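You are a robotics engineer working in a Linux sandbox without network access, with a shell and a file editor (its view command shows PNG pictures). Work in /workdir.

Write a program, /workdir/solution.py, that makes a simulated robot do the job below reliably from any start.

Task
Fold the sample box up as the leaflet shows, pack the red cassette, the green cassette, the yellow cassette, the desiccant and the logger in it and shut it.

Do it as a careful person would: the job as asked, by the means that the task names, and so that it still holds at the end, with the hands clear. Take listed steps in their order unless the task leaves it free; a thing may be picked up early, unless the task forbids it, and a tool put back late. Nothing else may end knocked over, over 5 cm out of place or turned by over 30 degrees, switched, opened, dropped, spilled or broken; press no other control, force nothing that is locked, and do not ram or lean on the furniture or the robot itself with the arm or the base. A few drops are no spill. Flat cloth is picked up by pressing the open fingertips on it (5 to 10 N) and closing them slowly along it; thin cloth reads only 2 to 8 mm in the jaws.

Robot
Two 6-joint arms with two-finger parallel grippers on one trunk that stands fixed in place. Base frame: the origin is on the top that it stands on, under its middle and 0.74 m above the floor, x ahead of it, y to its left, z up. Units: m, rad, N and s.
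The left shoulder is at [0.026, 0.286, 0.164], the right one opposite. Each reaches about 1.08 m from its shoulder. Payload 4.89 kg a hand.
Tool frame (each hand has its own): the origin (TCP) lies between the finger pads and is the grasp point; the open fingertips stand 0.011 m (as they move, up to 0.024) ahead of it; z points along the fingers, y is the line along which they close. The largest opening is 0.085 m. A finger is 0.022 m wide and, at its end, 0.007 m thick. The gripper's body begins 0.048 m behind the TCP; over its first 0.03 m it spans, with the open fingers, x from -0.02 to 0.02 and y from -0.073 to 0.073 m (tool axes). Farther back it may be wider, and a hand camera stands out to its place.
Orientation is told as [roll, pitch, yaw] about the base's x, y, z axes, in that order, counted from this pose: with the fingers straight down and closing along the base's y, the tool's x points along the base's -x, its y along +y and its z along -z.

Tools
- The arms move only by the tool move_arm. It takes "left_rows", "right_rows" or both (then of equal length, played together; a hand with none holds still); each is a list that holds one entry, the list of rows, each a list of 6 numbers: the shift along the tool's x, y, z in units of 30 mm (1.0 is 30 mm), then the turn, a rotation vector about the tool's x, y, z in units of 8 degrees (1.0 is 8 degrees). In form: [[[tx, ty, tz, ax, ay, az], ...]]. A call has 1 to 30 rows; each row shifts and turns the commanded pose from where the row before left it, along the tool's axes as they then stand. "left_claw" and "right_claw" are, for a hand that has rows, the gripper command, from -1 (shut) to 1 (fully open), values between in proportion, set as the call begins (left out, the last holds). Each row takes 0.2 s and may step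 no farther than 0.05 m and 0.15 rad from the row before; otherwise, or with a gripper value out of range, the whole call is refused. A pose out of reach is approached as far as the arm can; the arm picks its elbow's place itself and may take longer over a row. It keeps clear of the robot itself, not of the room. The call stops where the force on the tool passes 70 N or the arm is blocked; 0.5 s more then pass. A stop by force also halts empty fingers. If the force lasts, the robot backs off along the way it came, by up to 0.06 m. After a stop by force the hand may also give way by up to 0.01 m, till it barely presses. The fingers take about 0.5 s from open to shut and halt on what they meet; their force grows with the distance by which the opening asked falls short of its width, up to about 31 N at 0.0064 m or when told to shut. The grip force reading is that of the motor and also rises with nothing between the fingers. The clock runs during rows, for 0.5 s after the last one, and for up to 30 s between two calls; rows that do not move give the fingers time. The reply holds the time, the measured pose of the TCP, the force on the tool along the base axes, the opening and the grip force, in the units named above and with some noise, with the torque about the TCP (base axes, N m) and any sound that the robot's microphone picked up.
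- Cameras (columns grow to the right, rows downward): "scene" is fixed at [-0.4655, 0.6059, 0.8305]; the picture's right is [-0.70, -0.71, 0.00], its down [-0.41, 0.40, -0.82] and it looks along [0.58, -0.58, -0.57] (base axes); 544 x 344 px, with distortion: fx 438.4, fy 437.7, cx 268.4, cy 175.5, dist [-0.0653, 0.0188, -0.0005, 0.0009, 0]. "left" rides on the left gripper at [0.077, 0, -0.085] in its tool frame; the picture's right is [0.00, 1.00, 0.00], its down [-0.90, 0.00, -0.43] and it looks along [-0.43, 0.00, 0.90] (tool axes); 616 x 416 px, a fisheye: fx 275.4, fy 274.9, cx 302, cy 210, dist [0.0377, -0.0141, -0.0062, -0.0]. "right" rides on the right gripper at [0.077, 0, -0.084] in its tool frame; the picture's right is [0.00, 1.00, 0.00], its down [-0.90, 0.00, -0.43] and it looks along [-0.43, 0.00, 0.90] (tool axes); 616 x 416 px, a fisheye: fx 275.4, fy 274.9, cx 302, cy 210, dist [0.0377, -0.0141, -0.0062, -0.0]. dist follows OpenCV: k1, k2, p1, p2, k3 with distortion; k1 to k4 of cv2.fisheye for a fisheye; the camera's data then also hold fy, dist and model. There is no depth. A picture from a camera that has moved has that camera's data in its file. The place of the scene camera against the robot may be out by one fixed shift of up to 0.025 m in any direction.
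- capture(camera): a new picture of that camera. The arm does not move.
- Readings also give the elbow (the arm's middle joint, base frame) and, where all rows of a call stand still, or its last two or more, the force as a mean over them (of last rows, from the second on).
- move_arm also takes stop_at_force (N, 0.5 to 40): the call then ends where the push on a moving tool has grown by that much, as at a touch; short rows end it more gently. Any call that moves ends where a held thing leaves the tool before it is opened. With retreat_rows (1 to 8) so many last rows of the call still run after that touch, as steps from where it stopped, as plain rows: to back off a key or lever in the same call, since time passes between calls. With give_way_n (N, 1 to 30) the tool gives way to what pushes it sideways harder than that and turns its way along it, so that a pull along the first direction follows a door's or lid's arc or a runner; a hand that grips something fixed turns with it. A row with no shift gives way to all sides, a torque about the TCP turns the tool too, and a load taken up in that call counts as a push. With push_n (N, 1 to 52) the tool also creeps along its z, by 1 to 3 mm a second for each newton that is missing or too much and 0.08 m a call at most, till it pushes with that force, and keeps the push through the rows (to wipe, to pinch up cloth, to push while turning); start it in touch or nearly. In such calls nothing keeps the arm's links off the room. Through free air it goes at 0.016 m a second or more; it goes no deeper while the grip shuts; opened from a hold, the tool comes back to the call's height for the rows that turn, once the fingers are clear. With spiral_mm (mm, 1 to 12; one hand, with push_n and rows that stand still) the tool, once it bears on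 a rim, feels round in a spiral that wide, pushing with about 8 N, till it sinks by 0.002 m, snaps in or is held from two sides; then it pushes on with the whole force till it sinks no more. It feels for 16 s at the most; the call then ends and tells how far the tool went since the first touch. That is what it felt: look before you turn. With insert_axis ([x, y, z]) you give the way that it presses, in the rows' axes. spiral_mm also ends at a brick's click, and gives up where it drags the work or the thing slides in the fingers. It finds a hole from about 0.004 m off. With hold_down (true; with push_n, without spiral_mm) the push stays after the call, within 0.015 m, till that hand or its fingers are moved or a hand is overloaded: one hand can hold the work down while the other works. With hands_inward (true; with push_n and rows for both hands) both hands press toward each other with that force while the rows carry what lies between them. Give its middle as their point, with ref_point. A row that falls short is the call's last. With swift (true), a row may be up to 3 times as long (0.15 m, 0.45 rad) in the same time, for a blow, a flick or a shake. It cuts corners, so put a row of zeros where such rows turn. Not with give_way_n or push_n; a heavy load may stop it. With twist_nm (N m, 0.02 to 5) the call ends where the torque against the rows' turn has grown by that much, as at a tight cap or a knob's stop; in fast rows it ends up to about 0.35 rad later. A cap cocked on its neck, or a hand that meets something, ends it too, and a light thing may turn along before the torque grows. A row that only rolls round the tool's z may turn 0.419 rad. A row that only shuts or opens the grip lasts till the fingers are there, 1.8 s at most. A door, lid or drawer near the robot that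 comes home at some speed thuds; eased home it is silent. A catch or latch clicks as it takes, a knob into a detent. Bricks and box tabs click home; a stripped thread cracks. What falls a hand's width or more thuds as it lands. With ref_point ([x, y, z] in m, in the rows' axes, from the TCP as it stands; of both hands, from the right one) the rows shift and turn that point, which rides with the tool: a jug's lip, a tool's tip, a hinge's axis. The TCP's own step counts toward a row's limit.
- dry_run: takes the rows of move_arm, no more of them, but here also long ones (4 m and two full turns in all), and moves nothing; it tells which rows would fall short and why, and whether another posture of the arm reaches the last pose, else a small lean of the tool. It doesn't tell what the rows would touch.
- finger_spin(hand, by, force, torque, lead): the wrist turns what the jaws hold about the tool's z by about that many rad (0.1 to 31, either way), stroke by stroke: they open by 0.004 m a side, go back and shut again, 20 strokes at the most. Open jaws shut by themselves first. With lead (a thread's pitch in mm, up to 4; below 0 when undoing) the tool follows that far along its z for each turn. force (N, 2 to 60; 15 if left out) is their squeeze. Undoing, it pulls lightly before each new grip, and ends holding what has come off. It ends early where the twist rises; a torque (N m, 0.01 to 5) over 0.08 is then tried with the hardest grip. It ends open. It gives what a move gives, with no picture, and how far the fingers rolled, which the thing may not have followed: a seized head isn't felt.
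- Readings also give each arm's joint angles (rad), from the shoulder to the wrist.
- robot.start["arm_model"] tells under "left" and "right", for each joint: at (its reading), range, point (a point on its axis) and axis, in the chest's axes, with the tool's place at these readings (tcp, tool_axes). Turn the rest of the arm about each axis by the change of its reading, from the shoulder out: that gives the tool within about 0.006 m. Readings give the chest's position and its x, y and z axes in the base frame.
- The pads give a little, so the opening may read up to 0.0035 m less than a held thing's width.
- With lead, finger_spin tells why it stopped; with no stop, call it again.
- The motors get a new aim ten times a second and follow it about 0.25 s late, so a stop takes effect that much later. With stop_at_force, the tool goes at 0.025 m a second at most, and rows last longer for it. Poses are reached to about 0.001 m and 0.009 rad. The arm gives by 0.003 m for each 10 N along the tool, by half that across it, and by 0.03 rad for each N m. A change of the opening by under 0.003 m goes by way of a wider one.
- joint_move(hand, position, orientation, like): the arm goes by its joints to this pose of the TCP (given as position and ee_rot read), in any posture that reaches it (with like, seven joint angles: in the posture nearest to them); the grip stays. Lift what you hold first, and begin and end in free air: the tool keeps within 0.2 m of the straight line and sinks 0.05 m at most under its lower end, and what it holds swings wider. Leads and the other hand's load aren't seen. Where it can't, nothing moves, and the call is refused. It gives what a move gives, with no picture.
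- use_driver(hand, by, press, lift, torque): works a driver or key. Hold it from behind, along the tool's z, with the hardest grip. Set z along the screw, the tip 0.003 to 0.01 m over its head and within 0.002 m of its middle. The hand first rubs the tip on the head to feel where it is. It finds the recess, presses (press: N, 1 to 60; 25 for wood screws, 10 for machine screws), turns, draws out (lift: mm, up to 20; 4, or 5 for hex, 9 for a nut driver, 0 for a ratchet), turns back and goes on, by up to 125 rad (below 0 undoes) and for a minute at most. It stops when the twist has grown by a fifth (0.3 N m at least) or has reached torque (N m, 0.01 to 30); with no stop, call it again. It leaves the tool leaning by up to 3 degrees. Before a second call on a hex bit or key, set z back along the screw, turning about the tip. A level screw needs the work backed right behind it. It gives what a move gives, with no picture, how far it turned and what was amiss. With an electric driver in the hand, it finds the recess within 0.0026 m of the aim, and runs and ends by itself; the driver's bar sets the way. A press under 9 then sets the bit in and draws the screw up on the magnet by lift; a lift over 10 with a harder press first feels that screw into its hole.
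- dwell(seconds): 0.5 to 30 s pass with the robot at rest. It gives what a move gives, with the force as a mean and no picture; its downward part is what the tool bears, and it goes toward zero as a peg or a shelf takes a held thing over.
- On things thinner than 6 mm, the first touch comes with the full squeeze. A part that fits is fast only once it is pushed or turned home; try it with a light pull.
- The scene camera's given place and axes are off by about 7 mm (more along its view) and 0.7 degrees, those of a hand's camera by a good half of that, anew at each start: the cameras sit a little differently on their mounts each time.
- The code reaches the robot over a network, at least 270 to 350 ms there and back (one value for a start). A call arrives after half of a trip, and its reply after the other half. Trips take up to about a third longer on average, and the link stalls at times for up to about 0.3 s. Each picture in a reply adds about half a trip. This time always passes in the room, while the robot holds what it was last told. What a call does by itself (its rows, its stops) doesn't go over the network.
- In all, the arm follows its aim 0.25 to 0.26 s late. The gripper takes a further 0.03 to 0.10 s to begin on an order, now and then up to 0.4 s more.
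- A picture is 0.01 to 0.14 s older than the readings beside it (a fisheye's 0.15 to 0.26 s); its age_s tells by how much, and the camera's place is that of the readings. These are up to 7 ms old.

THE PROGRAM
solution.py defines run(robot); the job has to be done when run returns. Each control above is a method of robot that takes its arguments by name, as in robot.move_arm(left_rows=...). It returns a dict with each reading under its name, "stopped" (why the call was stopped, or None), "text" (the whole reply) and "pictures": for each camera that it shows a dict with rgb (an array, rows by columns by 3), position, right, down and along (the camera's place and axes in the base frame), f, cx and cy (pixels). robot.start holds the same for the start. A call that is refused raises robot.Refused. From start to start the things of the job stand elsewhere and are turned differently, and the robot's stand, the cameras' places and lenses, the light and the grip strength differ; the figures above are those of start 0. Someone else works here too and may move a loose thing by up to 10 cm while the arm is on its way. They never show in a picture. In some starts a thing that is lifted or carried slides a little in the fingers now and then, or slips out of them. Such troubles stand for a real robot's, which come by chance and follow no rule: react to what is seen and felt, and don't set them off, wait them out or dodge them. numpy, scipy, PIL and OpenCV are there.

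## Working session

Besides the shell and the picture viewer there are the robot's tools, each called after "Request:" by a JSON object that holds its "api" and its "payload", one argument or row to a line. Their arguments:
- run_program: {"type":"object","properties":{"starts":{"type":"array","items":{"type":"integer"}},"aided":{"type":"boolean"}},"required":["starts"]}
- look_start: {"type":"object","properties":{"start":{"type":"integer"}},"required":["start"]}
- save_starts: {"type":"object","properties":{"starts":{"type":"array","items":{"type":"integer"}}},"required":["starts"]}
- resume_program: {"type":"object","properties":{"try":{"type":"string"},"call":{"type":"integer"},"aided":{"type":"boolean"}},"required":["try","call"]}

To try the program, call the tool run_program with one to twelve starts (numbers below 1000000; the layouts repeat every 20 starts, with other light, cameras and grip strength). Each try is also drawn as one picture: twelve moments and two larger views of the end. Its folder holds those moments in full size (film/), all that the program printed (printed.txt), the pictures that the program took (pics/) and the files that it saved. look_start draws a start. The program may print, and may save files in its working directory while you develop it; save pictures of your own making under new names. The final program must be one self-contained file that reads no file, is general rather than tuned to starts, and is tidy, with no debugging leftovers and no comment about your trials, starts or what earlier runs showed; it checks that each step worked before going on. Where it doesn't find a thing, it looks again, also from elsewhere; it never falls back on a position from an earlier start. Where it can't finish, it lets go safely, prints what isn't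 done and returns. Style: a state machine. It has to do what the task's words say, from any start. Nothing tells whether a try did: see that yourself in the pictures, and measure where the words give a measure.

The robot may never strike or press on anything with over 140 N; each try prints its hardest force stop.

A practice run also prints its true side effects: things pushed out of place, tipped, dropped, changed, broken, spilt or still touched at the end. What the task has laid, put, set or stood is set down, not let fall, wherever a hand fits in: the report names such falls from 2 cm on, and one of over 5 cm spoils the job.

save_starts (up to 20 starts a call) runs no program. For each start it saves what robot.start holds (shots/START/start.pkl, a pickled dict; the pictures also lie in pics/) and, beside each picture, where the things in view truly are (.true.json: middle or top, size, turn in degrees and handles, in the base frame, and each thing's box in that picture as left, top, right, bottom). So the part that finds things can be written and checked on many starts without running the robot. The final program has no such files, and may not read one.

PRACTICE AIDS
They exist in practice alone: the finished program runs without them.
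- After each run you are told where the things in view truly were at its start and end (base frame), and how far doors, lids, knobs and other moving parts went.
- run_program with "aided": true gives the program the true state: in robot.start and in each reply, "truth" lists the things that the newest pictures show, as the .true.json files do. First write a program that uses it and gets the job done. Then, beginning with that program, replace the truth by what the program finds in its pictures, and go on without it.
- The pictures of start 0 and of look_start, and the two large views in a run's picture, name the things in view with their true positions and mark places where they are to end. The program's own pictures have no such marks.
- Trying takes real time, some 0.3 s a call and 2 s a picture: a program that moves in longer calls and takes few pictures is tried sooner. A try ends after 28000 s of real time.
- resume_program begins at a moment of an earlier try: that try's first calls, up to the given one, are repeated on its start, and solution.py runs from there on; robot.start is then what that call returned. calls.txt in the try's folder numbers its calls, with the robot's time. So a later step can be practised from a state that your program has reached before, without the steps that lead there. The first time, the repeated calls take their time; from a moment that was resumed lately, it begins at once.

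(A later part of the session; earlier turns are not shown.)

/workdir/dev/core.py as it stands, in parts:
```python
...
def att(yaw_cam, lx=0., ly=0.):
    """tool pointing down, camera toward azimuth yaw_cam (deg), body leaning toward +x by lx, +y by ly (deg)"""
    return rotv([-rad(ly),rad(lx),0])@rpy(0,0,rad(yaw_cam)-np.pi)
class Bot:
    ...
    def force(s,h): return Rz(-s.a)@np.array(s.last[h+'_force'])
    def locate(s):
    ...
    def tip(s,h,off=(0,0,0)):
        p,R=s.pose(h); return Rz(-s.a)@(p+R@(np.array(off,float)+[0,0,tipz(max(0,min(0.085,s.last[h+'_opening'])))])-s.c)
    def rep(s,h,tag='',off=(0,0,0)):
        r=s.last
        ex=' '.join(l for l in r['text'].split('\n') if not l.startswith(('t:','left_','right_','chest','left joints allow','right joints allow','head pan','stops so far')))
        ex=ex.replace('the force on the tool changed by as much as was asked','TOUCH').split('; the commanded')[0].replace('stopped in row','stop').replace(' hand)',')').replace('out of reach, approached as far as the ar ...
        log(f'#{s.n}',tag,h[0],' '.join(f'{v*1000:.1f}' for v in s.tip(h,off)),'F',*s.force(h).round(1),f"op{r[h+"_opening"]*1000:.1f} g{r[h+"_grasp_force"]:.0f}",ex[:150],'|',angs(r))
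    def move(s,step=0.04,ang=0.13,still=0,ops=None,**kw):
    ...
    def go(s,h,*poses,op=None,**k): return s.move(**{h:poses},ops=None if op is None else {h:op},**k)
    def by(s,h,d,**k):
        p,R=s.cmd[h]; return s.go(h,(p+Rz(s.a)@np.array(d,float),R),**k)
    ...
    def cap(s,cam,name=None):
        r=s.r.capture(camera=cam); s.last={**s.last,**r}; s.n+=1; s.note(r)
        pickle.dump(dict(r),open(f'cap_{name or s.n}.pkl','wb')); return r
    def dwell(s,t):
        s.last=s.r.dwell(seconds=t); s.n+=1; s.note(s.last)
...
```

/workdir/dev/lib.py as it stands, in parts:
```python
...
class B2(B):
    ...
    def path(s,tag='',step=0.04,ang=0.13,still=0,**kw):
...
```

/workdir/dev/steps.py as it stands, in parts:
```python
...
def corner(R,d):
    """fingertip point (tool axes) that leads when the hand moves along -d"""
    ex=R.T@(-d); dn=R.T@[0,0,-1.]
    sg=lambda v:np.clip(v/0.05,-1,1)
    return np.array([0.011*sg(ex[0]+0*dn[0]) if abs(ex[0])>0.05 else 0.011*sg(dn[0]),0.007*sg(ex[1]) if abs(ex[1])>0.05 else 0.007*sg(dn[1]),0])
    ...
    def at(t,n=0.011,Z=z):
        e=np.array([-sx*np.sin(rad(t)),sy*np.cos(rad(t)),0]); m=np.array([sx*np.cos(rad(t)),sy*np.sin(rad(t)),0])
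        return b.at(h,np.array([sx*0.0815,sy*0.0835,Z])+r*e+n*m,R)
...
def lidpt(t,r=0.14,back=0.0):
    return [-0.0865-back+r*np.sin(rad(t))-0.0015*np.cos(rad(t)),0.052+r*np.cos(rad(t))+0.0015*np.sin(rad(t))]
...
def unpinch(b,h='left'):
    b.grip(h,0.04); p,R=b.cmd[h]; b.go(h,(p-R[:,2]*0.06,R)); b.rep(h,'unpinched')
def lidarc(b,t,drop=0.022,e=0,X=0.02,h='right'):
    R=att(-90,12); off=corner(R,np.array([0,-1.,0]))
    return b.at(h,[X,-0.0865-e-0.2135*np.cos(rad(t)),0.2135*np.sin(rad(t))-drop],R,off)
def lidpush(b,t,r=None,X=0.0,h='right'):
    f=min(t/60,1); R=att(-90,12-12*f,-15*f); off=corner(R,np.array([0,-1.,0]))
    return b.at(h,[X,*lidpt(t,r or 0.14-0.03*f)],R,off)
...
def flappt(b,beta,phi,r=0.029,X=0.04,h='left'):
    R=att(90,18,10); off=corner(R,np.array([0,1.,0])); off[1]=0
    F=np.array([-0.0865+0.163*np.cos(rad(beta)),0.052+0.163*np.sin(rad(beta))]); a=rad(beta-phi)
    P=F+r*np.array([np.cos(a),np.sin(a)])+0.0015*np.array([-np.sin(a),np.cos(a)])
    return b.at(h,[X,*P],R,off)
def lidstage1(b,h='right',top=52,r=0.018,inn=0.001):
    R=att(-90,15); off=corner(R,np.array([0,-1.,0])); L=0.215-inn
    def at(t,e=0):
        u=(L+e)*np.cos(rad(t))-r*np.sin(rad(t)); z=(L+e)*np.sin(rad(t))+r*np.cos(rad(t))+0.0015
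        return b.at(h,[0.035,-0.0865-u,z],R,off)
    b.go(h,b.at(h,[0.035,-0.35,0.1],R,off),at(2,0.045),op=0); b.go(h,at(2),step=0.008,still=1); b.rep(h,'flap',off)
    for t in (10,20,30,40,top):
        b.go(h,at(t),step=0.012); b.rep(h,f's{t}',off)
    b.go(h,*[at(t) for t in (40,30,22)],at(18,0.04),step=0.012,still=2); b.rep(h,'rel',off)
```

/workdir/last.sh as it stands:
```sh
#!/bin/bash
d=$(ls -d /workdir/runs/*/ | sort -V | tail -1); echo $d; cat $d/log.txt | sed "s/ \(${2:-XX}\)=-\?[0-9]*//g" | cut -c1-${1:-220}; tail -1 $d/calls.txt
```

Request:
{"api": "resume_program", "payload": {
  "try": "054_start11",
  "call": 315,
  "aided": true
}}

```text
start 11: the program ran to its end; ended at 678 s after 41 calls; force stops 0; side effects: sample box front is still touched; sample box inner is still touched; sample box lid is still touched; sample box flap is still touched; sample box left dust is still touched; picture: runs/057_start11/film.png
truly, at the start (base frame, m): sample box middle [0.149, -0.244, 0.002], turned -163.0 degrees; red cassette middle [0.44, 0.359, 0.016], turned -123.0 degrees; sample box inside top [0.149, -0.246, 0.003], turned -163.0 degrees; green cassette middle [0.416, 0.028, 0.016], turned -44.0 degrees; yellow cassette middle [0.335, 0.054, 0.016], turned -41.0 degrees; desiccant middle [0.335, 0.224, 0.015], turned 68.0 degrees; logger middle [0.575, 0.084, 0.01], turned 126.0 degrees; leaflet middle [0.48, -0.339, 0.133], turned -89.0 degrees; salt pot middle [0.459, 0.115, 0.03], turned -79.0 degrees; weighing dish middle [0.579, 0.275, 0.012], turned -95.0 degrees; spare beaker middle [0.518, -0.005, 0.048], turned -93.0 degrees; sample box left back ear middle [0.283, -0.32, 0.002], turned to 0.0 degrees (shut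 90.0, open 0.0); sample box left side middle [0.251, -0.213, 0.002], turned to 0.0 degrees (shut 90.0, open 0.0); sample box left lid wing middle [0.306, -0.428, 0.002], turned to 0.0 degrees (shut 90.0, open 0.0); sample box left front ear middle [0.218, -0.106, 0.002], turned to -0.0 degrees (shut 90.0, open 0.0); sample box back wall middle [0.182, -0.351, 0.002], turned to -0.0 degrees (shut 90.0, open 0.0)
truly, at the end (base frame, m): sample box middle [0.175, 0.107, 0.002], turned 179.0 degrees; red cassette middle [0.129, 0.075, 0.019], turned 146.0 degrees; sample box inside top [0.175, 0.105, 0.003], turned 179.0 degrees; green cassette middle [0.176, 0.056, 0.019], turned -134.0 degrees; yellow cassette middle [0.219, 0.073, 0.019], turned -132.0 degrees; desiccant middle [0.136, 0.138, 0.018], turned -23.0 degrees; logger middle [0.201, 0.135, 0.013], turned -1.0 degrees; sample box left front ear middle [0.229, 0.19, 0.027], turned to 89.6 degrees (shut 90.0, open 0.0); sample box lid middle [0.175, 0.076, 0.104], turned to 56.9 degrees (shut 90.0, open 0.0); sample box wall top middle [0.176, 0.19, 0.052], turned to 90.7 degrees (shut 90.0, open 0.0); sample box front wall middle [0.176, 0.194, 0.027], turned to 89.5 degrees (shut 90.0, open 0.0); sample box inner wall middle [0.176, 0.187, 0.027], turned to 89.8 degrees (shut 90.0, open 0.0); sample box lid flap middle [0.176, 0.158, 0.159], turned to 34.8 degrees (shut 90.0, open 0.0); sample box left side middle [0.257, 0.106, 0.027], turned to 89.3 degrees (shut 90.0, open 0.0); sample box right lid wing middle [0.098, 0.092, 0.092], turned to 90.1 degrees (shut 90.0, open 0.0); sample box left lid wing middle [0.249, 0.09, 0.092], turned to 99.5 degrees (shut 90.0, open 0.0)
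truly, parts that move: sample box left back ear turns from 90 (shut) to 0 (open) degrees: 0 at the start, 0 to 86.6 on the way, 86.5 at the end; sample box left side turns from 90 (shut) to 0 (open) degrees: 0 at the start, 0 to 89.5 on the way, 89.3 at the end; sample box left lid wing turns from 90 (shut) to 0 (open) degrees: 0 at the start, 0 to 99.5 on the way, 99.5 at the end; sample box left front ear turns from 90 (shut) to 0 (open) degrees: -0 at the start, -0 to 90 on the way, 89.6 at the end; sample box back wall turns from 90 (shut) to 0 (open) degrees: -0 at the start, -0.1 to 3.8 on the way, 0.3 at the end; sample box wall top turns from 90 (shut) to 0 (open) degrees: 91.1 at the start, 90.7 to 91.4 on the way, 90.7 at the end; sample box inner wall turns from 90 (shut) to 0 (open) degrees: 88.1 at the start, 88.1 to 89.8 on the way, 89.8 at the end; sample box front wall turns from 90 (shut) to 0 (open) degrees: 89.4 at the start, 89.4 to 90.5 on the way, 89.5 at the end
```

```bash
cd /workdir; ./last.sh 170 'FW\|WT\|LS\|RS\|LBE\|RBE\|LFE\|RFE\|LW\|RW'
```

```text
/workdir/runs/057_start11/
#1  l 25.1 27.4 126.7 F 0.0 -0.4 -0.7 op41.7 g0 taken | B(176,104,0) IW=88 FLAP=18
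#5 hold l -0.1 -164.6 3.8 F -2.2 3.2 27.8 op0.0 g29  | B(176,104,0) FLAP=18
#9 over r 22.9 -299.3 30.4 F 1.3 -3.3 1.4 op0.1 g31  | B(175,104,0) FLAP=114
#10 done r 22.4 -352.2 92.3 F -0.3 0.0 -0.1 op0.1 g31  | B(175,104,0) FLAP=59
#16 pinch l 43.8 84.9 31.5 F 0.4 0.6 0.8 op9.6 g39  | B(175,106,0) IW=89 FLAP=59
#19 flap r 35.2 -301.6 26.6 F 0.6 -1.1 -0.6 op0.1 g29  | B(175,106,0) IW=89 LID=-1 FLAP=89
#20 s10 r 35.0 -294.8 56.8 F 0.2 -1.6 0.2 op0.1 g31  | B(175,106,0) IW=89 FLAP=90
#21 s20 r 35.2 -283.6 91.8 F -0.1 -1.3 0.2 op0.1 g31  | B(175,106,0) IW=89 LID=1 FLAP=87
#22 s30 r 34.8 -263.1 124.2 F 0.0 -2.2 1.1 op0.1 g31  | B(175,106,0) IW=89 LID=3 FLAP=89
#23 s40 r 35.6 -240.2 152.5 F -0.4 -1.5 0.7 op0.1 g31  | B(175,106,0) IW=89 LID=4 FLAP=88
#24 s52 r 34.9 -206.0 181.7 F -0.6 -0.4 1.7 op0.1 g32  | B(175,106,0) IW=89 LID=6 FLAP=85
#25 rel r 34.8 -323.2 96.8 F 0.2 -0.1 0.0 op0.1 g31  | B(175,105,0) IW=89 LID=-1 FLAP=59
#26  r 28.1 -334.2 98.6 F 0.2 -0.1 0.0 op0.1 g31 taken | B(175,105,0) IW=89 LID=-1 FLAP=59
#28 a15 r 12.2 -307.2 34.0 F -1.2 -8.6 1.5 op0.1 g29  | B(175,108,0) IW=89 FLAP=86
#29 a25 r 12.2 -296.4 70.2 F -0.9 -13.8 4.8 op0.1 g28  | B(175,109,0) IW=89 LID=5 FLAP=79
#30 a35 r 13.1 -275.6 102.0 F -0.2 -6.0 3.4 op0.1 g28  | B(175,108,0) IW=89 LID=36 FLAP=65
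#31 a45 r 14.0 -250.9 129.0 F 0.2 -1.0 0.7 op0.1 g29  | B(175,105,0) IW=89 LID=23 FLAP=59
#32 a55 r 13.9 -220.8 153.2 F 0.1 -0.9 0.2 op0.1 g29  | B(175,105,0) IW=89 LID=24 FLAP=59
#33 a65 r 12.5 -190.1 173.0 F 1.1 0.1 1.2 op0.1 g29  | B(175,105,0) IW=89 LID=26 FLAP=59
#34 a75 r 13.0 -154.0 185.8 F 0.4 -0.9 1.1 op0.1 g28  | B(175,105,0) IW=89 LID=29 FLAP=59
#35 a85 r 12.8 -117.4 191.0 F -0.1 -0.3 0.9 op0.1 g29  | B(175,105,0) IW=89 LID=31 FLAP=59
#36 t5 r -6.4 -88.6 189.5 F -0.1 -0.1 -0.1 op0.1 g32  | B(175,106,0) IW=89 LID=33 FLAP=59
#37 t15 r -6.4 -66.0 180.7 F 0.1 -1.2 0.3 op0.1 g32  | B(175,106,0) IW=89 LID=34 FLAP=59
#38 t25 r -7.2 -47.1 167.3 F -0.1 -0.3 0.8 op0.1 g31  | B(175,106,0) IW=89 LID=34 FLAP=59
#39 t35 r -7.1 -30.5 151.9 F -0.9 -0.1 0.5 op0.1 g32  | B(175,105,0) IW=89 LID=33 FLAP=59
#40 t45 r -6.3 -16.8 134.9 F -0.2 -0.2 3.1 op0.1 g29  | B(175,106,0) IW=89 LID=43 FLAP=58
#41 t50 r -6.1 -13.8 125.7 F -4.2 -10.3 7.5 op0.1 g29  | B(175,107,-1) IW=90 LID=57 FLAP=35
356 677.5 s move_arm
```

```bash
cd /workdir; python - <<'E'
s=open('dev/steps.py').read()
s=s.replace("for t in (10,20,30,40,top):","for t in range(10,top+1,13):").replace("*[at(t) for t in (40,30,22)],at(18,0.04)","*[at(t) for t in range(top-10,29,-8)],at(26,0.04)").replace("top=52,r=0.018","top=88,r=0.018")
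open('dev/steps.py','w').write(s)
E
cat > solution.py <<'E'
import sys; sys.path.insert(0,'/workdir/dev')
from steps import *
def run(robot):
    b=Bot(robot); b.op={'left':0.0,'right':0.0}; b.cap('scene'); b.locate(); b.rep('left')
    lidstage1(b); b.cap('scene'); b.rep('right')
    b.go('right',lidarc(b,15,e=0.04,drop=0.022),lidarc(b,15,e=0.002))
    for t in (25,35,45,55,65,75,85):
        b.go('right',lidarc(b,t,drop=0.022),step=0.015); b.rep('right',f'a{t}')
    for t in (5,15,25,35):
        b.go('right',lidpush(b,t,None,0.0),step=0.01,still=1); b.rep('right',f't{t}')
        if np.linalg.norm(b.force('right'))>8: return
    unpinch(b); b.go('left',b.at('left',[0.07,0.14,0.15],att(90,18,10)),op=0); b.cap('scene'); b.rep('left')
    for t in (45,55,60,65):
        b.go('right',lidpush(b,t,None,0),step=0.01,still=1); b.rep('right',f't{t}')
    b.cap('scene'); b.locate(); b.rep('left')
E
```

```text
(no output)
```

Request:
{"api": "resume_program", "payload": {
  "try": "057_start11",
  "call": 332,
  "aided": true
}}

```text
start 11: the program ran to its end; ended at 694 s after 33 calls; force stops 0; side effects: sample box lid is still touched; picture: runs/058_start11/film.png
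truly, at the start (base frame, m): sample box middle [0.149, -0.244, 0.002], turned -163.0 degrees; red cassette middle [0.44, 0.359, 0.016], turned -123.0 degrees; sample box inside top [0.149, -0.246, 0.003], turned -163.0 degrees; green cassette middle [0.416, 0.028, 0.016], turned -44.0 degrees; yellow cassette middle [0.335, 0.054, 0.016], turned -41.0 degrees; desiccant middle [0.335, 0.224, 0.015], turned 68.0 degrees; logger middle [0.575, 0.084, 0.01], turned 126.0 degrees; leaflet middle [0.48, -0.339, 0.133], turned -89.0 degrees; salt pot middle [0.459, 0.115, 0.03], turned -79.0 degrees; weighing dish middle [0.579, 0.275, 0.012], turned -95.0 degrees; spare beaker middle [0.518, -0.005, 0.048], turned -93.0 degrees; sample box left back ear middle [0.283, -0.32, 0.002], turned to 0.0 degrees (shut 90.0, open 0.0); sample box left side middle [0.251, -0.213, 0.002], turned to 0.0 degrees (shut 90.0, open 0.0); sample box left lid wing middle [0.306, -0.428, 0.002], turned to 0.0 degrees (shut 90.0, open 0.0); sample box left front ear middle [0.218, -0.106, 0.002], turned to -0.0 degrees (shut 90.0, open 0.0); sample box back wall middle [0.182, -0.351, 0.002], turned to -0.0 degrees (shut 90.0, open 0.0)
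truly, at the end (base frame, m): sample box middle [0.175, 0.11, 0.002], turned 180.0 degrees; red cassette middle [0.13, 0.078, 0.019], turned 147.0 degrees; sample box inside top [0.175, 0.109, 0.003], turned 180.0 degrees; green cassette middle [0.177, 0.059, 0.019], turned -134.0 degrees; yellow cassette middle [0.22, 0.076, 0.019], turned -131.0 degrees; desiccant middle [0.136, 0.141, 0.018], turned -22.0 degrees; logger middle [0.201, 0.137, 0.013], turned 0.0 degrees; sample box lid middle [0.175, 0.097, 0.089], turned to 61.8 degrees (shut 90.0, open 0.0); sample box lid flap middle [0.176, 0.186, 0.117], turned to 58.8 degrees (shut 90.0, open 0.0); sample box left lid wing middle [0.253, 0.108, 0.074], turned to 88.2 degrees (shut 90.0, open 0.0); sample box right lid wing middle [0.098, 0.109, 0.074], turned to 90.1 degrees (shut 90.0, open 0.0); sample box wall top middle [0.176, 0.194, 0.052], turned to 89.9 degrees (shut 90.0, open 0.0); sample box back wall middle [0.175, 0.024, 0.027], turned to 90.5 degrees (shut 90.0, open 0.0); sample box left side middle [0.257, 0.11, 0.027], turned to 89.3 degrees (shut 90.0, open 0.0); sample box right side middle [0.094, 0.111, 0.027], turned to 89.3 degrees (shut 90.0, open 0.0); sample box left back ear middle [0.229, 0.027, 0.027], turned to 90.0 degrees (shut 90.0, open 0.0)
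truly, parts that move: sample box left back ear turns from 90 (shut) to 0 (open) degrees: 0 at the start, 0 to 90 on the way, 90 at the end; sample box left side turns from 90 (shut) to 0 (open) degrees: 0 at the start, 0 to 89.5 on the way, 89.3 at the end; sample box left lid wing turns from 90 (shut) to 0 (open) degrees: 0 at the start, 0 to 88.3 on the way, 88.2 at the end; sample box left front ear turns from 90 (shut) to 0 (open) degrees: -0 at the start, -0 to 89.6 on the way, 89.6 at the end; sample box back wall turns from 90 (shut) to 0 (open) degrees: -0 at the start, -0.1 to 90.5 on the way, 90.5 at the end; sample box wall top turns from 90 (shut) to 0 (open) degrees: 91.1 at the start, 89.9 to 91.4 on the way, 89.9 at the end; sample box inner wall turns from 90 (shut) to 0 (open) degrees: 88.1 at the start, 88.1 to 89.3 on the way, 89.3 at the end; sample box front wall turns from 90 (shut) to 0 (open) degrees: 89.4 at the start, 89.4 to 90 on the way, 89.4 at the end
```

```bash
cd /workdir; ./last.sh 170 'FW\|WT\|LS\|RS\|LBE\|RBE\|LFE\|RFE\|LW\|RW'
```

```text
/workdir/runs/058_start11/
#1  l 44.1 83.2 31.7 F 0.1 0.1 -0.7 op9.7 g39 taken | B(175,106,0) IW=89 FLAP=59
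#3 flap r 36.3 -300.4 26.3 F 0.6 -2.1 -0.7 op0.1 g29  | B(175,106,0) IW=89 LID=-1 FLAP=91
#4 s10 r 35.4 -293.6 56.0 F -0.3 -3.0 0.4 op0.1 g31  | B(175,106,0) IW=89 FLAP=93
#5 s23 r 36.1 -277.3 101.3 F -1.5 -1.9 0.6 op0.1 g31  | B(175,106,0) IW=89 LID=2 FLAP=89
#6 s36 r 35.6 -248.5 142.3 F -0.7 -1.6 1.4 op0.1 g32  | B(175,106,0) IW=89 LID=4 FLAP=89
#7 s49 r 36.2 -213.5 175.1 F -1.0 -2.6 1.1 op0.1 g31  | B(175,106,0) IW=89 LID=6 FLAP=87
#8 s62 r 36.7 -171.8 199.9 F -0.4 -1.0 1.6 op0.1 g32  | B(175,105,0) IW=89 LID=9 FLAP=85
#9 s75 r 36.9 -125.1 213.0 F 0.4 -0.2 0.9 op0.1 g31  | B(175,105,0) IW=89 LID=11 FLAP=85
#10 s88 r 36.5 -77.5 215.9 F 0.1 -0.8 1.4 op0.1 g31  | B(175,105,0) IW=89 LID=12 FLAP=86
#11 rel r 36.4 -307.7 129.6 F 0.4 -0.9 -0.2 op0.1 g32  | B(175,105,0) IW=89 FLAP=59
#12  r 29.7 -318.7 131.4 F 0.4 -0.9 -0.2 op0.1 g32 taken | B(175,105,0) IW=89 FLAP=59
#14 a25 r 14.6 -292.4 69.4 F -0.5 0.4 0.5 op0.1 g32  | B(175,105,0) IW=89 FLAP=60
#15 a35 r 14.9 -274.4 100.8 F -0.2 -0.0 0.3 op0.1 g31  | B(175,105,0) IW=89 LID=1 FLAP=61
#16 a45 r 14.8 -249.5 129.6 F -0.6 -0.4 0.6 op0.1 g29  | B(175,105,0) IW=89 LID=2 FLAP=60
#17 a55 r 13.7 -221.4 154.9 F -0.5 -0.0 -0.6 op0.1 g30  | B(175,105,0) IW=89 LID=4 FLAP=59
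#18 a65 r 14.3 -188.6 173.4 F -0.1 -0.4 -0.2 op0.1 g29  | B(175,105,0) IW=89 LID=6 FLAP=59
#19 a75 r 12.9 -154.1 185.3 F -0.1 -0.4 -0.2 op0.1 g29  | B(175,105,0) IW=89 LID=7 FLAP=59
#20 a85 r 14.2 -116.4 191.7 F 0.2 -0.5 0.4 op0.1 g31  | B(175,105,0) IW=89 LID=9 FLAP=59
#21 t5 r -5.1 -87.6 190.0 F 0.5 -0.2 0.1 op0.1 g31  | B(175,106,0) IW=89 LID=8 FLAP=59
#22 t15 r -5.7 -66.0 180.6 F -0.1 -0.8 -0.2 op0.1 g31  | B(175,106,0) IW=89 LID=14 FLAP=59
#23 t25 r -6.1 -46.3 168.1 F 0.4 -0.5 0.3 op0.1 g31  | B(175,106,0) IW=89 LID=23 FLAP=59
#24 t35 r -5.3 -30.2 151.5 F -0.4 0.2 1.4 op0.1 g32  | B(175,106,0) IW=89 LID=33 FLAP=59
#26 unpinched l 78.5 83.4 83.1 F 0.1 0.4 0.1 op40.7 g0  | B(175,106,0) IW=89 LID=33 FLAP=59
#28  l 70.1 141.0 146.2 F 0.5 0.9 0.1 op0.2 g27 taken | B(175,106,0) BW=90 LID=33 FLAP=59
#29 t45 r -6.1 -17.2 133.9 F 0.7 -1.0 0.4 op0.1 g31  | B(175,108,0) BW=90 LID=43 FLAP=59
#30 t55 r -0.9 -8.0 114.9 F -0.7 -0.5 0.0 op0.1 g31  | B(175,109,0) BW=90 LID=52 FLAP=59
#31 t60 r 1.4 -4.0 106.4 F -1.0 -0.3 2.2 op0.1 g29  | B(175,110,0) BW=90 LID=57 FLAP=59
#32 t65 r 1.8 -0.0 98.0 F 0.7 0.5 1.0 op0.1 g29  | B(175,110,0) BW=90 LID=62 FLAP=59
#33  l 69.5 136.1 146.2 F -0.0 0.1 -0.4 op0.2 g28 taken | B(175,110,0) BW=90 LID=62 FLAP=59
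365 693.5 s capture
```

```bash
cd /workdir; cat > solution.py <<'E'
import sys; sys.path.insert(0,'/workdir/dev')
from steps import *
def run(robot):
    b=Bot(robot); b.op={'left':0.0,'right':0.0}; b.cap('scene'); b.locate(); b.rep('left')
    h='right'; R=Rz(-b.a)@b.cmd[h][1]; off=corner(R,np.array([0,-1.,0])); p=b.tip(h,off)
    r=np.hypot(p[1]+0.0865,p[2]-0.052); X=p[0]
    rp=lambda t:b.at(h,[X,*lidpt(t,r)],R,off)
    b.go('left',flappt(b,28,30,0.035))
    for be,ph in ((28,55),(28,65),(28,75),(28,85),(28,95),(28,103),(24,103),(20,103),(16,103),(13,103)):
        b.move(left=[flappt(b,be,ph,0.026)],right=[rp(90-be)],step=0.004,still=1); b.rep('left',f'{be} {ph}')
        if np.linalg.norm(b.force('left'))>8 or np.linalg.norm(b.force('right'))>8: return
    b.cap('left')
    b.go('left',b.at('left',[0.04,0.11,0.085],att(90,18,10)),b.at('left',[0.06,0.15,0.1],att(90,25,0)),step=0.01); b.rep('left','away')
    for t in (81,85,88,90,92):
        b.go(h,rp(t),step=0.006,still=1); b.rep(h,f't{t}',off)
        if b.force(h)[2]>8: break
    b.dwell(3)
    for t in (88,85,80,70):
        b.go(h,rp(t),step=0.006,still=1); b.rep(h,f't{t}',off)
    b.dwell(30); b.cap('left'); b.cap('scene'); b.rep('left')
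E
```

```text
(no output)
```

Request:
{"api": "resume_program", "payload": {
  "try": "058_start11",
  "call": 365,
  "aided": true
}}

```text
start 11: the program ran to its end; ended at 758 s after 25 calls; force stops 0; side effects: sample box lid is still touched; picture: runs/059_start11/film.png
truly, at the start (base frame, m): sample box middle [0.149, -0.244, 0.002], turned -163.0 degrees; red cassette middle [0.44, 0.359, 0.016], turned -123.0 degrees; sample box inside top [0.149, -0.246, 0.003], turned -163.0 degrees; green cassette middle [0.416, 0.028, 0.016], turned -44.0 degrees; yellow cassette middle [0.335, 0.054, 0.016], turned -41.0 degrees; desiccant middle [0.335, 0.224, 0.015], turned 68.0 degrees; logger middle [0.575, 0.084, 0.01], turned 126.0 degrees; leaflet middle [0.48, -0.339, 0.133], turned -89.0 degrees; salt pot middle [0.459, 0.115, 0.03], turned -79.0 degrees; weighing dish middle [0.579, 0.275, 0.012], turned -95.0 degrees; spare beaker middle [0.518, -0.005, 0.048], turned -93.0 degrees; sample box left back ear middle [0.283, -0.32, 0.002], turned to 0.0 degrees (shut 90.0, open 0.0); sample box left side middle [0.251, -0.213, 0.002], turned to 0.0 degrees (shut 90.0, open 0.0); sample box left lid wing middle [0.306, -0.428, 0.002], turned to 0.0 degrees (shut 90.0, open 0.0); sample box left front ear middle [0.218, -0.106, 0.002], turned to -0.0 degrees (shut 90.0, open 0.0); sample box back wall middle [0.182, -0.351, 0.002], turned to -0.0 degrees (shut 90.0, open 0.0)
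truly, at the end (base frame, m): sample box middle [0.175, 0.099, 0.002], turned 178.0 degrees; desiccant middle [0.137, 0.133, 0.018], turned -24.0 degrees; sample box lid middle [0.174, 0.087, 0.076], turned to 76.7 degrees (shut 90.0, open 0.0); sample box lid flap middle [0.178, 0.185, 0.099], turned to 23.3 degrees (shut 90.0, open 0.0); sample box left lid wing middle [0.252, 0.093, 0.059], turned to 88.1 degrees (shut 90.0, open 0.0); sample box right lid wing middle [0.097, 0.099, 0.059], turned to 89.9 degrees (shut 90.0, open 0.0); sample box wall top middle [0.178, 0.183, 0.052], turned to 89.8 degrees (shut 90.0, open 0.0); sample box inner wall middle [0.178, 0.179, 0.027], turned to 89.3 degrees (shut 90.0, open 0.0); sample box left side middle [0.256, 0.096, 0.027], turned to 89.2 degrees (shut 90.0, open 0.0); sample box front wall middle [0.178, 0.186, 0.027], turned to 89.4 degrees (shut 90.0, open 0.0); sample box right side middle [0.093, 0.102, 0.027], turned to 89.2 degrees (shut 90.0, open 0.0); sample box back wall middle [0.171, 0.011, 0.027], turned to 85.8 degrees (shut 90.0, open 0.0); salt pot middle [0.459, 0.115, 0.03], turned -79.0 degrees; weighing dish middle [0.579, 0.275, 0.012], turned -95.0 degrees; spare beaker middle [0.518, -0.005, 0.048], turned -93.0 degrees
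truly, parts that move: sample box left back ear turns from 90 (shut) to 0 (open) degrees: 0 at the start, 0 to 90 on the way, 90 at the end; sample box left side turns from 90 (shut) to 0 (open) degrees: 0 at the start, 0 to 89.4 on the way, 89.2 at the end; sample box left lid wing turns from 90 (shut) to 0 (open) degrees: 0 at the start, 0 to 88.3 on the way, 88.1 at the end; sample box left front ear turns from 90 (shut) to 0 (open) degrees: -0 at the start, -0 to -0 on the way, -0 at the end; sample box back wall turns from 90 (shut) to 0 (open) degrees: -0 at the start, -0 to 90.5 on the way, 85.8 at the end; sample box wall top turns from 90 (shut) to 0 (open) degrees: 91.4 at the start, 89.8 to 91.4 on the way, 89.8 at the end; sample box front wall turns from 90 (shut) to 0 (open) degrees: 90 at the start, 89.4 to 90 on the way, 89.4 at the end; sample box inner wall turns from 90 (shut) to 0 (open) degrees: 89.2 at the start, 89.2 to 89.3 on the way, 89.3 at the end
```

```bash
cd /workdir; ./last.sh 170 'FW\|WT\|LS\|RS\|LBE\|RBE\|LFE\|RFE\|LW\|RW\|IW'
```

```text
/workdir/runs/059_start11/
#1  l 69.3 136.2 146.4 F 0.0 -0.4 -0.7 op0.1 g28 taken | B(175,110,0) BW=90 LID=62 FLAP=59
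#3 28 55 l 39.6 91.8 116.4 F 0.3 0.2 0.1 op0.1 g28  | B(175,110,0) BW=90 LID=62 FLAP=59
#4 28 65 l 39.5 89.8 112.8 F -0.0 0.3 0.5 op0.1 g28  | B(175,110,0) BW=90 LID=62 FLAP=63
#5 28 75 l 39.4 86.9 108.4 F -0.1 -0.1 1.5 op0.1 g28  | B(175,110,0) BW=88 LID=65 FLAP=68
#6 28 85 l 39.6 83.3 105.0 F 0.1 0.4 0.9 op0.1 g27  | B(175,109,-1) BW=85 LID=69 FLAP=70
#7 28 95 l 39.1 80.0 104.2 F -0.1 1.0 0.0 op0.1 g27  | B(175,108,-1) BW=84 LID=70 FLAP=74
#8 28 103 l 39.3 76.5 102.2 F -0.4 1.4 0.8 op0.1 g28  | B(175,104,-2) BW=85 LID=70 FLAP=74
#9 24 103 l 39.5 79.7 91.2 F -0.0 1.0 0.6 op0.1 g28  | B(175,103,-2) BW=85 LID=74 FLAP=72
#10 20 103 l 38.9 81.6 79.8 F -0.5 0.2 0.4 op0.1 g28  | B(174,101,-2) BW=86 LID=77 FLAP=71
#11 16 103 l 39.9 83.2 68.5 F -0.4 0.4 0.7 op0.1 g28  | B(174,100,-2) BW=86 LID=80 FLAP=68
#12 13 103 l 40.0 84.3 60.9 F -0.7 0.7 0.7 op0.1 g28  | B(174,99,-2) BW=87 LID=83 FLAP=66
#14 away l 59.8 150.4 100.4 F 0.8 -0.4 0.9 op0.1 g28  | B(175,99,-2) BW=87 LID=83 FLAP=59
#15 t81 r 1.3 16.5 68.8 F 0.3 0.1 1.8 op0.1 g29  | B(174,99,-2) BW=88 LID=86 FLAP=54
#16 t85 r 1.4 17.7 63.3 F -0.1 0.6 4.8 op0.1 g29  | B(175,99,-2) BW=89 LID=88 FLAP=31
#17 t88 r 1.5 17.5 60.4 F -1.6 0.9 8.6 op0.1 g29  | B(175,99,-2) BW=89 LID=90 FLAP=8
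#19 t88 r 1.6 17.7 59.9 F -1.0 -0.0 8.2 op0.1 g29  | B(175,99,-2) BW=89 LID=90 FLAP=3
#20 t85 r 1.6 17.6 61.4 F -0.4 0.2 1.8 op0.1 g29  | B(175,99,-2) BW=89 LID=89 FLAP=15
#21 t80 r 1.4 16.4 69.9 F -0.0 0.2 1.3 op0.1 g29  | B(175,99,-2) BW=87 LID=86 FLAP=23
#22 t70 r 0.9 11.5 88.4 F -0.3 -0.5 0.2 op0.1 g32  | B(175,99,-2) BW=86 LID=77 FLAP=23
#25  l 59.7 150.3 100.3 F 0.1 -0.3 0.0 op0.1 g28 taken | B(175,99,-2) BW=86 LID=77 FLAP=23
390 758.0 s capture
```

```bash
cd /workdir; cat > solution.py <<'E'
import sys; sys.path.insert(0,'/workdir/dev')
from steps import *
def run(robot):
    b=Bot(robot); b.op={'left':0.0,'right':0.0}; b.cap('scene'); b.locate(); b.rep('left')
    h='right'; R=att(-90,0,-15); off=corner(R,np.array([0,-1.,0])); off[1]=0
    X=0.025
    b.go('left',flappt(b,28,30,0.035,X)); b.go('left',flappt(b,28,68,0.029,X),step=0.004,still=1); b.rep('left')
    b.by(h,[0,-0.015,0.015],step=0.005); b.rep(h,'off')
    b.go(h,b.at(h,[X,-0.11,0.1],R,off),b.at(h,[X,-0.11,0.04],R,off)); b.go(h,b.at(h,[X,-0.0875,0.04],R,off),step=0.004,still=1); b.rep(h,'back',off)
    for be,ph in ((28,78),(28,88),(28,96),(28,104),(24,104),(20,104),(16,104),(13,104),(11,104)):
        b.go('left',flappt(b,be,ph,0.029 if be>20 else 0.029-(20-be)*0.001,X),step=0.004,still=1); b.rep('left',f'{be} {ph}')
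        if np.linalg.norm(b.force('left'))>10: return
    b.cap('left'); b.rep(h)
    Rl=att(90,18,10)
    b.go('left',b.at('left',[X,0.11,0.075],Rl),step=0.005); b.rep('left','away')
    b.go('left',b.at('left',[X,0.11,0.125],Rl),b.at('left',[X,0.06,0.125],Rl),step=0.02); b.rep('left','above')
    for z in (0.085,0.075,0.065,0.058,0.054,0.051):
        b.go('left',b.at('left',[X,0.06,z+0.003],Rl),step=0.006,still=1); b.rep('left',f'z{z}')
        if b.force('left')[2]>10: break
    b.dwell(3); b.by(h,[0,-0.02,0],step=0.005); b.rep(h,'off')
    b.by('left',[0,0,0.01],step=0.003); b.rep('left'); b.by('left',[0,0,0.05],step=0.005); b.rep('left')
    b.dwell(30); b.cap('left'); b.cap('scene'); b.rep('left')
E
```

```text
(no output)
```

Request:
{"api": "resume_program", "payload": {
  "try": "058_start11",
  "call": 365,
  "aided": true
}}

```text
start 11: the program ran to its end; ended at 771 s after 31 calls; force stops 0; side effects: none; picture: runs/060_start11/film.png
truly, at the start (base frame, m): sample box middle [0.149, -0.244, 0.002], turned -163.0 degrees; red cassette middle [0.44, 0.359, 0.016], turned -123.0 degrees; sample box inside top [0.149, -0.246, 0.003], turned -163.0 degrees; green cassette middle [0.416, 0.028, 0.016], turned -44.0 degrees; yellow cassette middle [0.335, 0.054, 0.016], turned -41.0 degrees; desiccant middle [0.335, 0.224, 0.015], turned 68.0 degrees; logger middle [0.575, 0.084, 0.01], turned 126.0 degrees; leaflet middle [0.48, -0.339, 0.133], turned -89.0 degrees; salt pot middle [0.459, 0.115, 0.03], turned -79.0 degrees; weighing dish middle [0.579, 0.275, 0.012], turned -95.0 degrees; spare beaker middle [0.518, -0.005, 0.048], turned -93.0 degrees; sample box left back ear middle [0.283, -0.32, 0.002], turned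 to 0.0 degrees (shut 90.0, open 0.0); sample box left side middle [0.251, -0.213, 0.002], turned to 0.0 degrees (shut 90.0, open 0.0); sample box left lid wing middle [0.306, -0.428, 0.002], turned to 0.0 degrees (shut 90.0, open 0.0); sample box left front ear middle [0.218, -0.106, 0.002], turned to -0.0 degrees (shut 90.0, open 0.0); sample box back wall middle [0.182, -0.351, 0.002], turned to -0.0 degrees (shut 90.0, open 0.0)
truly, at the end (base frame, m): sample box middle [0.174, 0.131, 0.002], turned -179.0 degrees; red cassette middle [0.129, 0.097, 0.019], turned 149.0 degrees; sample box inside top [0.174, 0.13, 0.003], turned -179.0 degrees; green cassette middle [0.176, 0.08, 0.019], turned -132.0 degrees; yellow cassette middle [0.219, 0.098, 0.019], turned -129.0 degrees; desiccant middle [0.134, 0.161, 0.018], turned -21.0 degrees; logger middle [0.199, 0.159, 0.013], turned 1.0 degrees; sample box back wall middle [0.176, 0.029, 0.021], turned to 50.4 degrees (shut 90.0, open 0.0); sample box lid middle [0.176, 0.017, 0.122], turned to 42.8 degrees (shut 90.0, open 0.0); sample box left back ear middle [0.229, 0.048, 0.027], turned to 87.7 degrees (shut 90.0, open 0.0); sample box left lid wing middle [0.253, 0.039, 0.124], turned to 88.2 degrees (shut 90.0, open 0.0); sample box wall top middle [0.172, 0.215, 0.052], turned to 89.9 degrees (shut 90.0, open 0.0); sample box right back ear middle [0.122, 0.046, 0.027], turned to 88.1 degrees (shut 90.0, open 0.0); sample box inner wall middle [0.172, 0.211, 0.027], turned to 89.3 degrees (shut 90.0, open 0.0); sample box front wall middle [0.172, 0.218, 0.027], turned to 89.4 degrees (shut 90.0, open 0.0); sample box left side middle [0.255, 0.133, 0.027], turned to 89.2 degrees (shut 90.0, open 0.0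)
truly, parts that move: sample box left back ear turns from 90 (shut) to 0 (open) degrees: 0 at the start, 0 to 87.7 on the way, 87.7 at the end; sample box left side turns from 90 (shut) to 0 (open) degrees: 0 at the start, 0 to 89.3 on the way, 89.2 at the end; sample box left lid wing turns from 90 (shut) to 0 (open) degrees: 0 at the start, 0 to 88.2 on the way, 88.2 at the end; sample box left front ear turns from 90 (shut) to 0 (open) degrees: -0 at the start, -0 to -0 on the way, -0 at the end; sample box back wall turns from 90 (shut) to 0 (open) degrees: -0 at the start, -0 to 90.5 on the way, 50.4 at the end; sample box lid turns from 90 (shut) to 0 (open) degrees: 61.8 at the start, 42.8 to 76.5 on the way, 42.8 at the end; sample box lid flap turns from 90 (shut) to 0 (open) degrees: 58.8 at the start, 58.8 to 105.5 on the way, 59.5 at the end; sample box right lid wing turns from 90 (shut) to 0 (open) degrees: 90.1 at the start, 90 to 90.1 on the way, 90 at the end
```

```bash
cd /workdir; ./last.sh 170 'FW\|WT\|LS\|RS\|LBE\|RBE\|LFE\|RFE\|LW\|RW\|IW'
```

```text
/workdir/runs/060_start11/
#1  l 69.2 136.1 146.4 F 0.0 -0.4 -0.7 op0.1 g28 taken | B(175,110,0) BW=90 LID=62 FLAP=59
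#3  l 24.4 92.0 109.0 F 0.1 0.3 0.6 op0.1 g28  | B(175,110,0) BW=90 LID=62 FLAP=66
#4 off r 0.7 -19.6 111.4 F 0.3 -0.1 -0.7 op0.1 g32  | B(175,110,0) BW=90 LID=62 FLAP=66
#6 back r 25.0 -86.7 38.9 F -0.5 -0.2 0.0 op0.1 g29  | B(175,111,0) BW=90 LID=62 FLAP=69
#7 28 78 l 24.6 88.2 104.4 F 0.1 1.4 0.4 op0.1 g27  | B(175,111,0) BW=90 LID=62 FLAP=80
#8 28 88 l 24.6 84.1 102.3 F -0.6 1.4 1.0 op0.1 g27  | B(175,111,0) BW=90 LID=62 FLAP=89
#9 28 96 l 24.6 80.5 100.9 F 0.4 2.3 0.6 op0.1 g28  | B(175,111,0) BW=90 LID=62 FLAP=96
#10 28 104 l 24.4 76.4 98.5 F -0.1 2.9 1.3 op0.1 g28  | B(175,111,0) BW=90 LID=62 FLAP=106
#11 24 104 l 24.6 80.0 89.0 F -0.6 1.4 2.0 op0.1 g27  | B(175,111,0) BW=90 LID=66 FLAP=104
#12 20 104 l 25.0 82.6 77.1 F -0.6 2.7 0.2 op0.1 g27  | B(175,112,-1) BW=90 LID=70 FLAP=104
#13 16 104 l 25.9 83.5 70.5 F 0.4 1.4 1.0 op0.1 g29  | B(176,112,-1) BW=90 LID=73 FLAP=104
#14 13 104 l 26.0 84.3 64.9 F -0.5 1.9 0.3 op0.1 g29  | B(176,112,-1) BW=90 LID=75 FLAP=104
#15 11 104 l 25.4 85.8 61.4 F -0.1 2.8 0.7 op0.1 g29  | B(176,112,-1) BW=89 LID=76 FLAP=101
#16  r 25.2 -97.7 36.0 F -0.1 -1.2 0.1 op0.1 g29 taken | B(176,112,-1) BW=89 LID=76 FLAP=101
#17 away l 26.1 108.9 76.2 F -0.6 -0.4 -0.2 op0.1 g28  | B(174,127,1) BW=68 LID=44 FLAP=60
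#18 above l 26.3 58.3 124.3 F -0.5 0.3 -0.5 op0.1 g27  | B(174,131,1) BW=64 LID=43 FLAP=60
#19 z0.085 l 25.9 59.1 88.7 F -0.2 -0.8 0.0 op0.1 g28  | B(174,131,1) BW=64 LID=43 FLAP=60
#20 z0.075 l 25.6 59.0 78.4 F -0.4 0.1 0.5 op0.1 g28  | B(174,131,1) BW=64 LID=43 FLAP=60
#21 z0.065 l 25.8 59.7 67.6 F 0.0 -0.6 0.4 op0.1 g28  | B(174,131,1) BW=64 LID=43 FLAP=60
#22 z0.058 l 25.8 59.9 61.4 F 0.1 -0.2 -0.4 op0.1 g27  | B(174,131,1) BW=64 LID=43 FLAP=60
#23 z0.054 l 26.1 60.9 57.2 F -0.2 0.5 0.2 op0.1 g28  | B(174,131,1) BW=64 LID=43 FLAP=60
#24 z0.051 l 25.0 60.7 54.7 F 0.2 0.1 -0.3 op0.1 g28  | B(174,131,1) BW=64 LID=43 FLAP=60
#26 off r 24.3 -118.7 35.8 F -0.4 -0.4 -0.1 op0.1 g32  | B(174,131,1) BW=50 LID=43 FLAP=60
#27  l 25.4 60.3 63.6 F -1.4 -1.2 1.0 op0.1 g28  | B(174,131,1) BW=50 LID=43 FLAP=60
#28  l 26.1 59.2 115.7 F -0.2 0.7 -0.8 op0.1 g28  | B(174,131,1) BW=50 LID=43 FLAP=60
#31  l 26.0 59.2 115.5 F 0.7 -0.1 -0.2 op0.1 g28 taken | B(174,131,1) BW=50 LID=43
396 770.7 s capture
```

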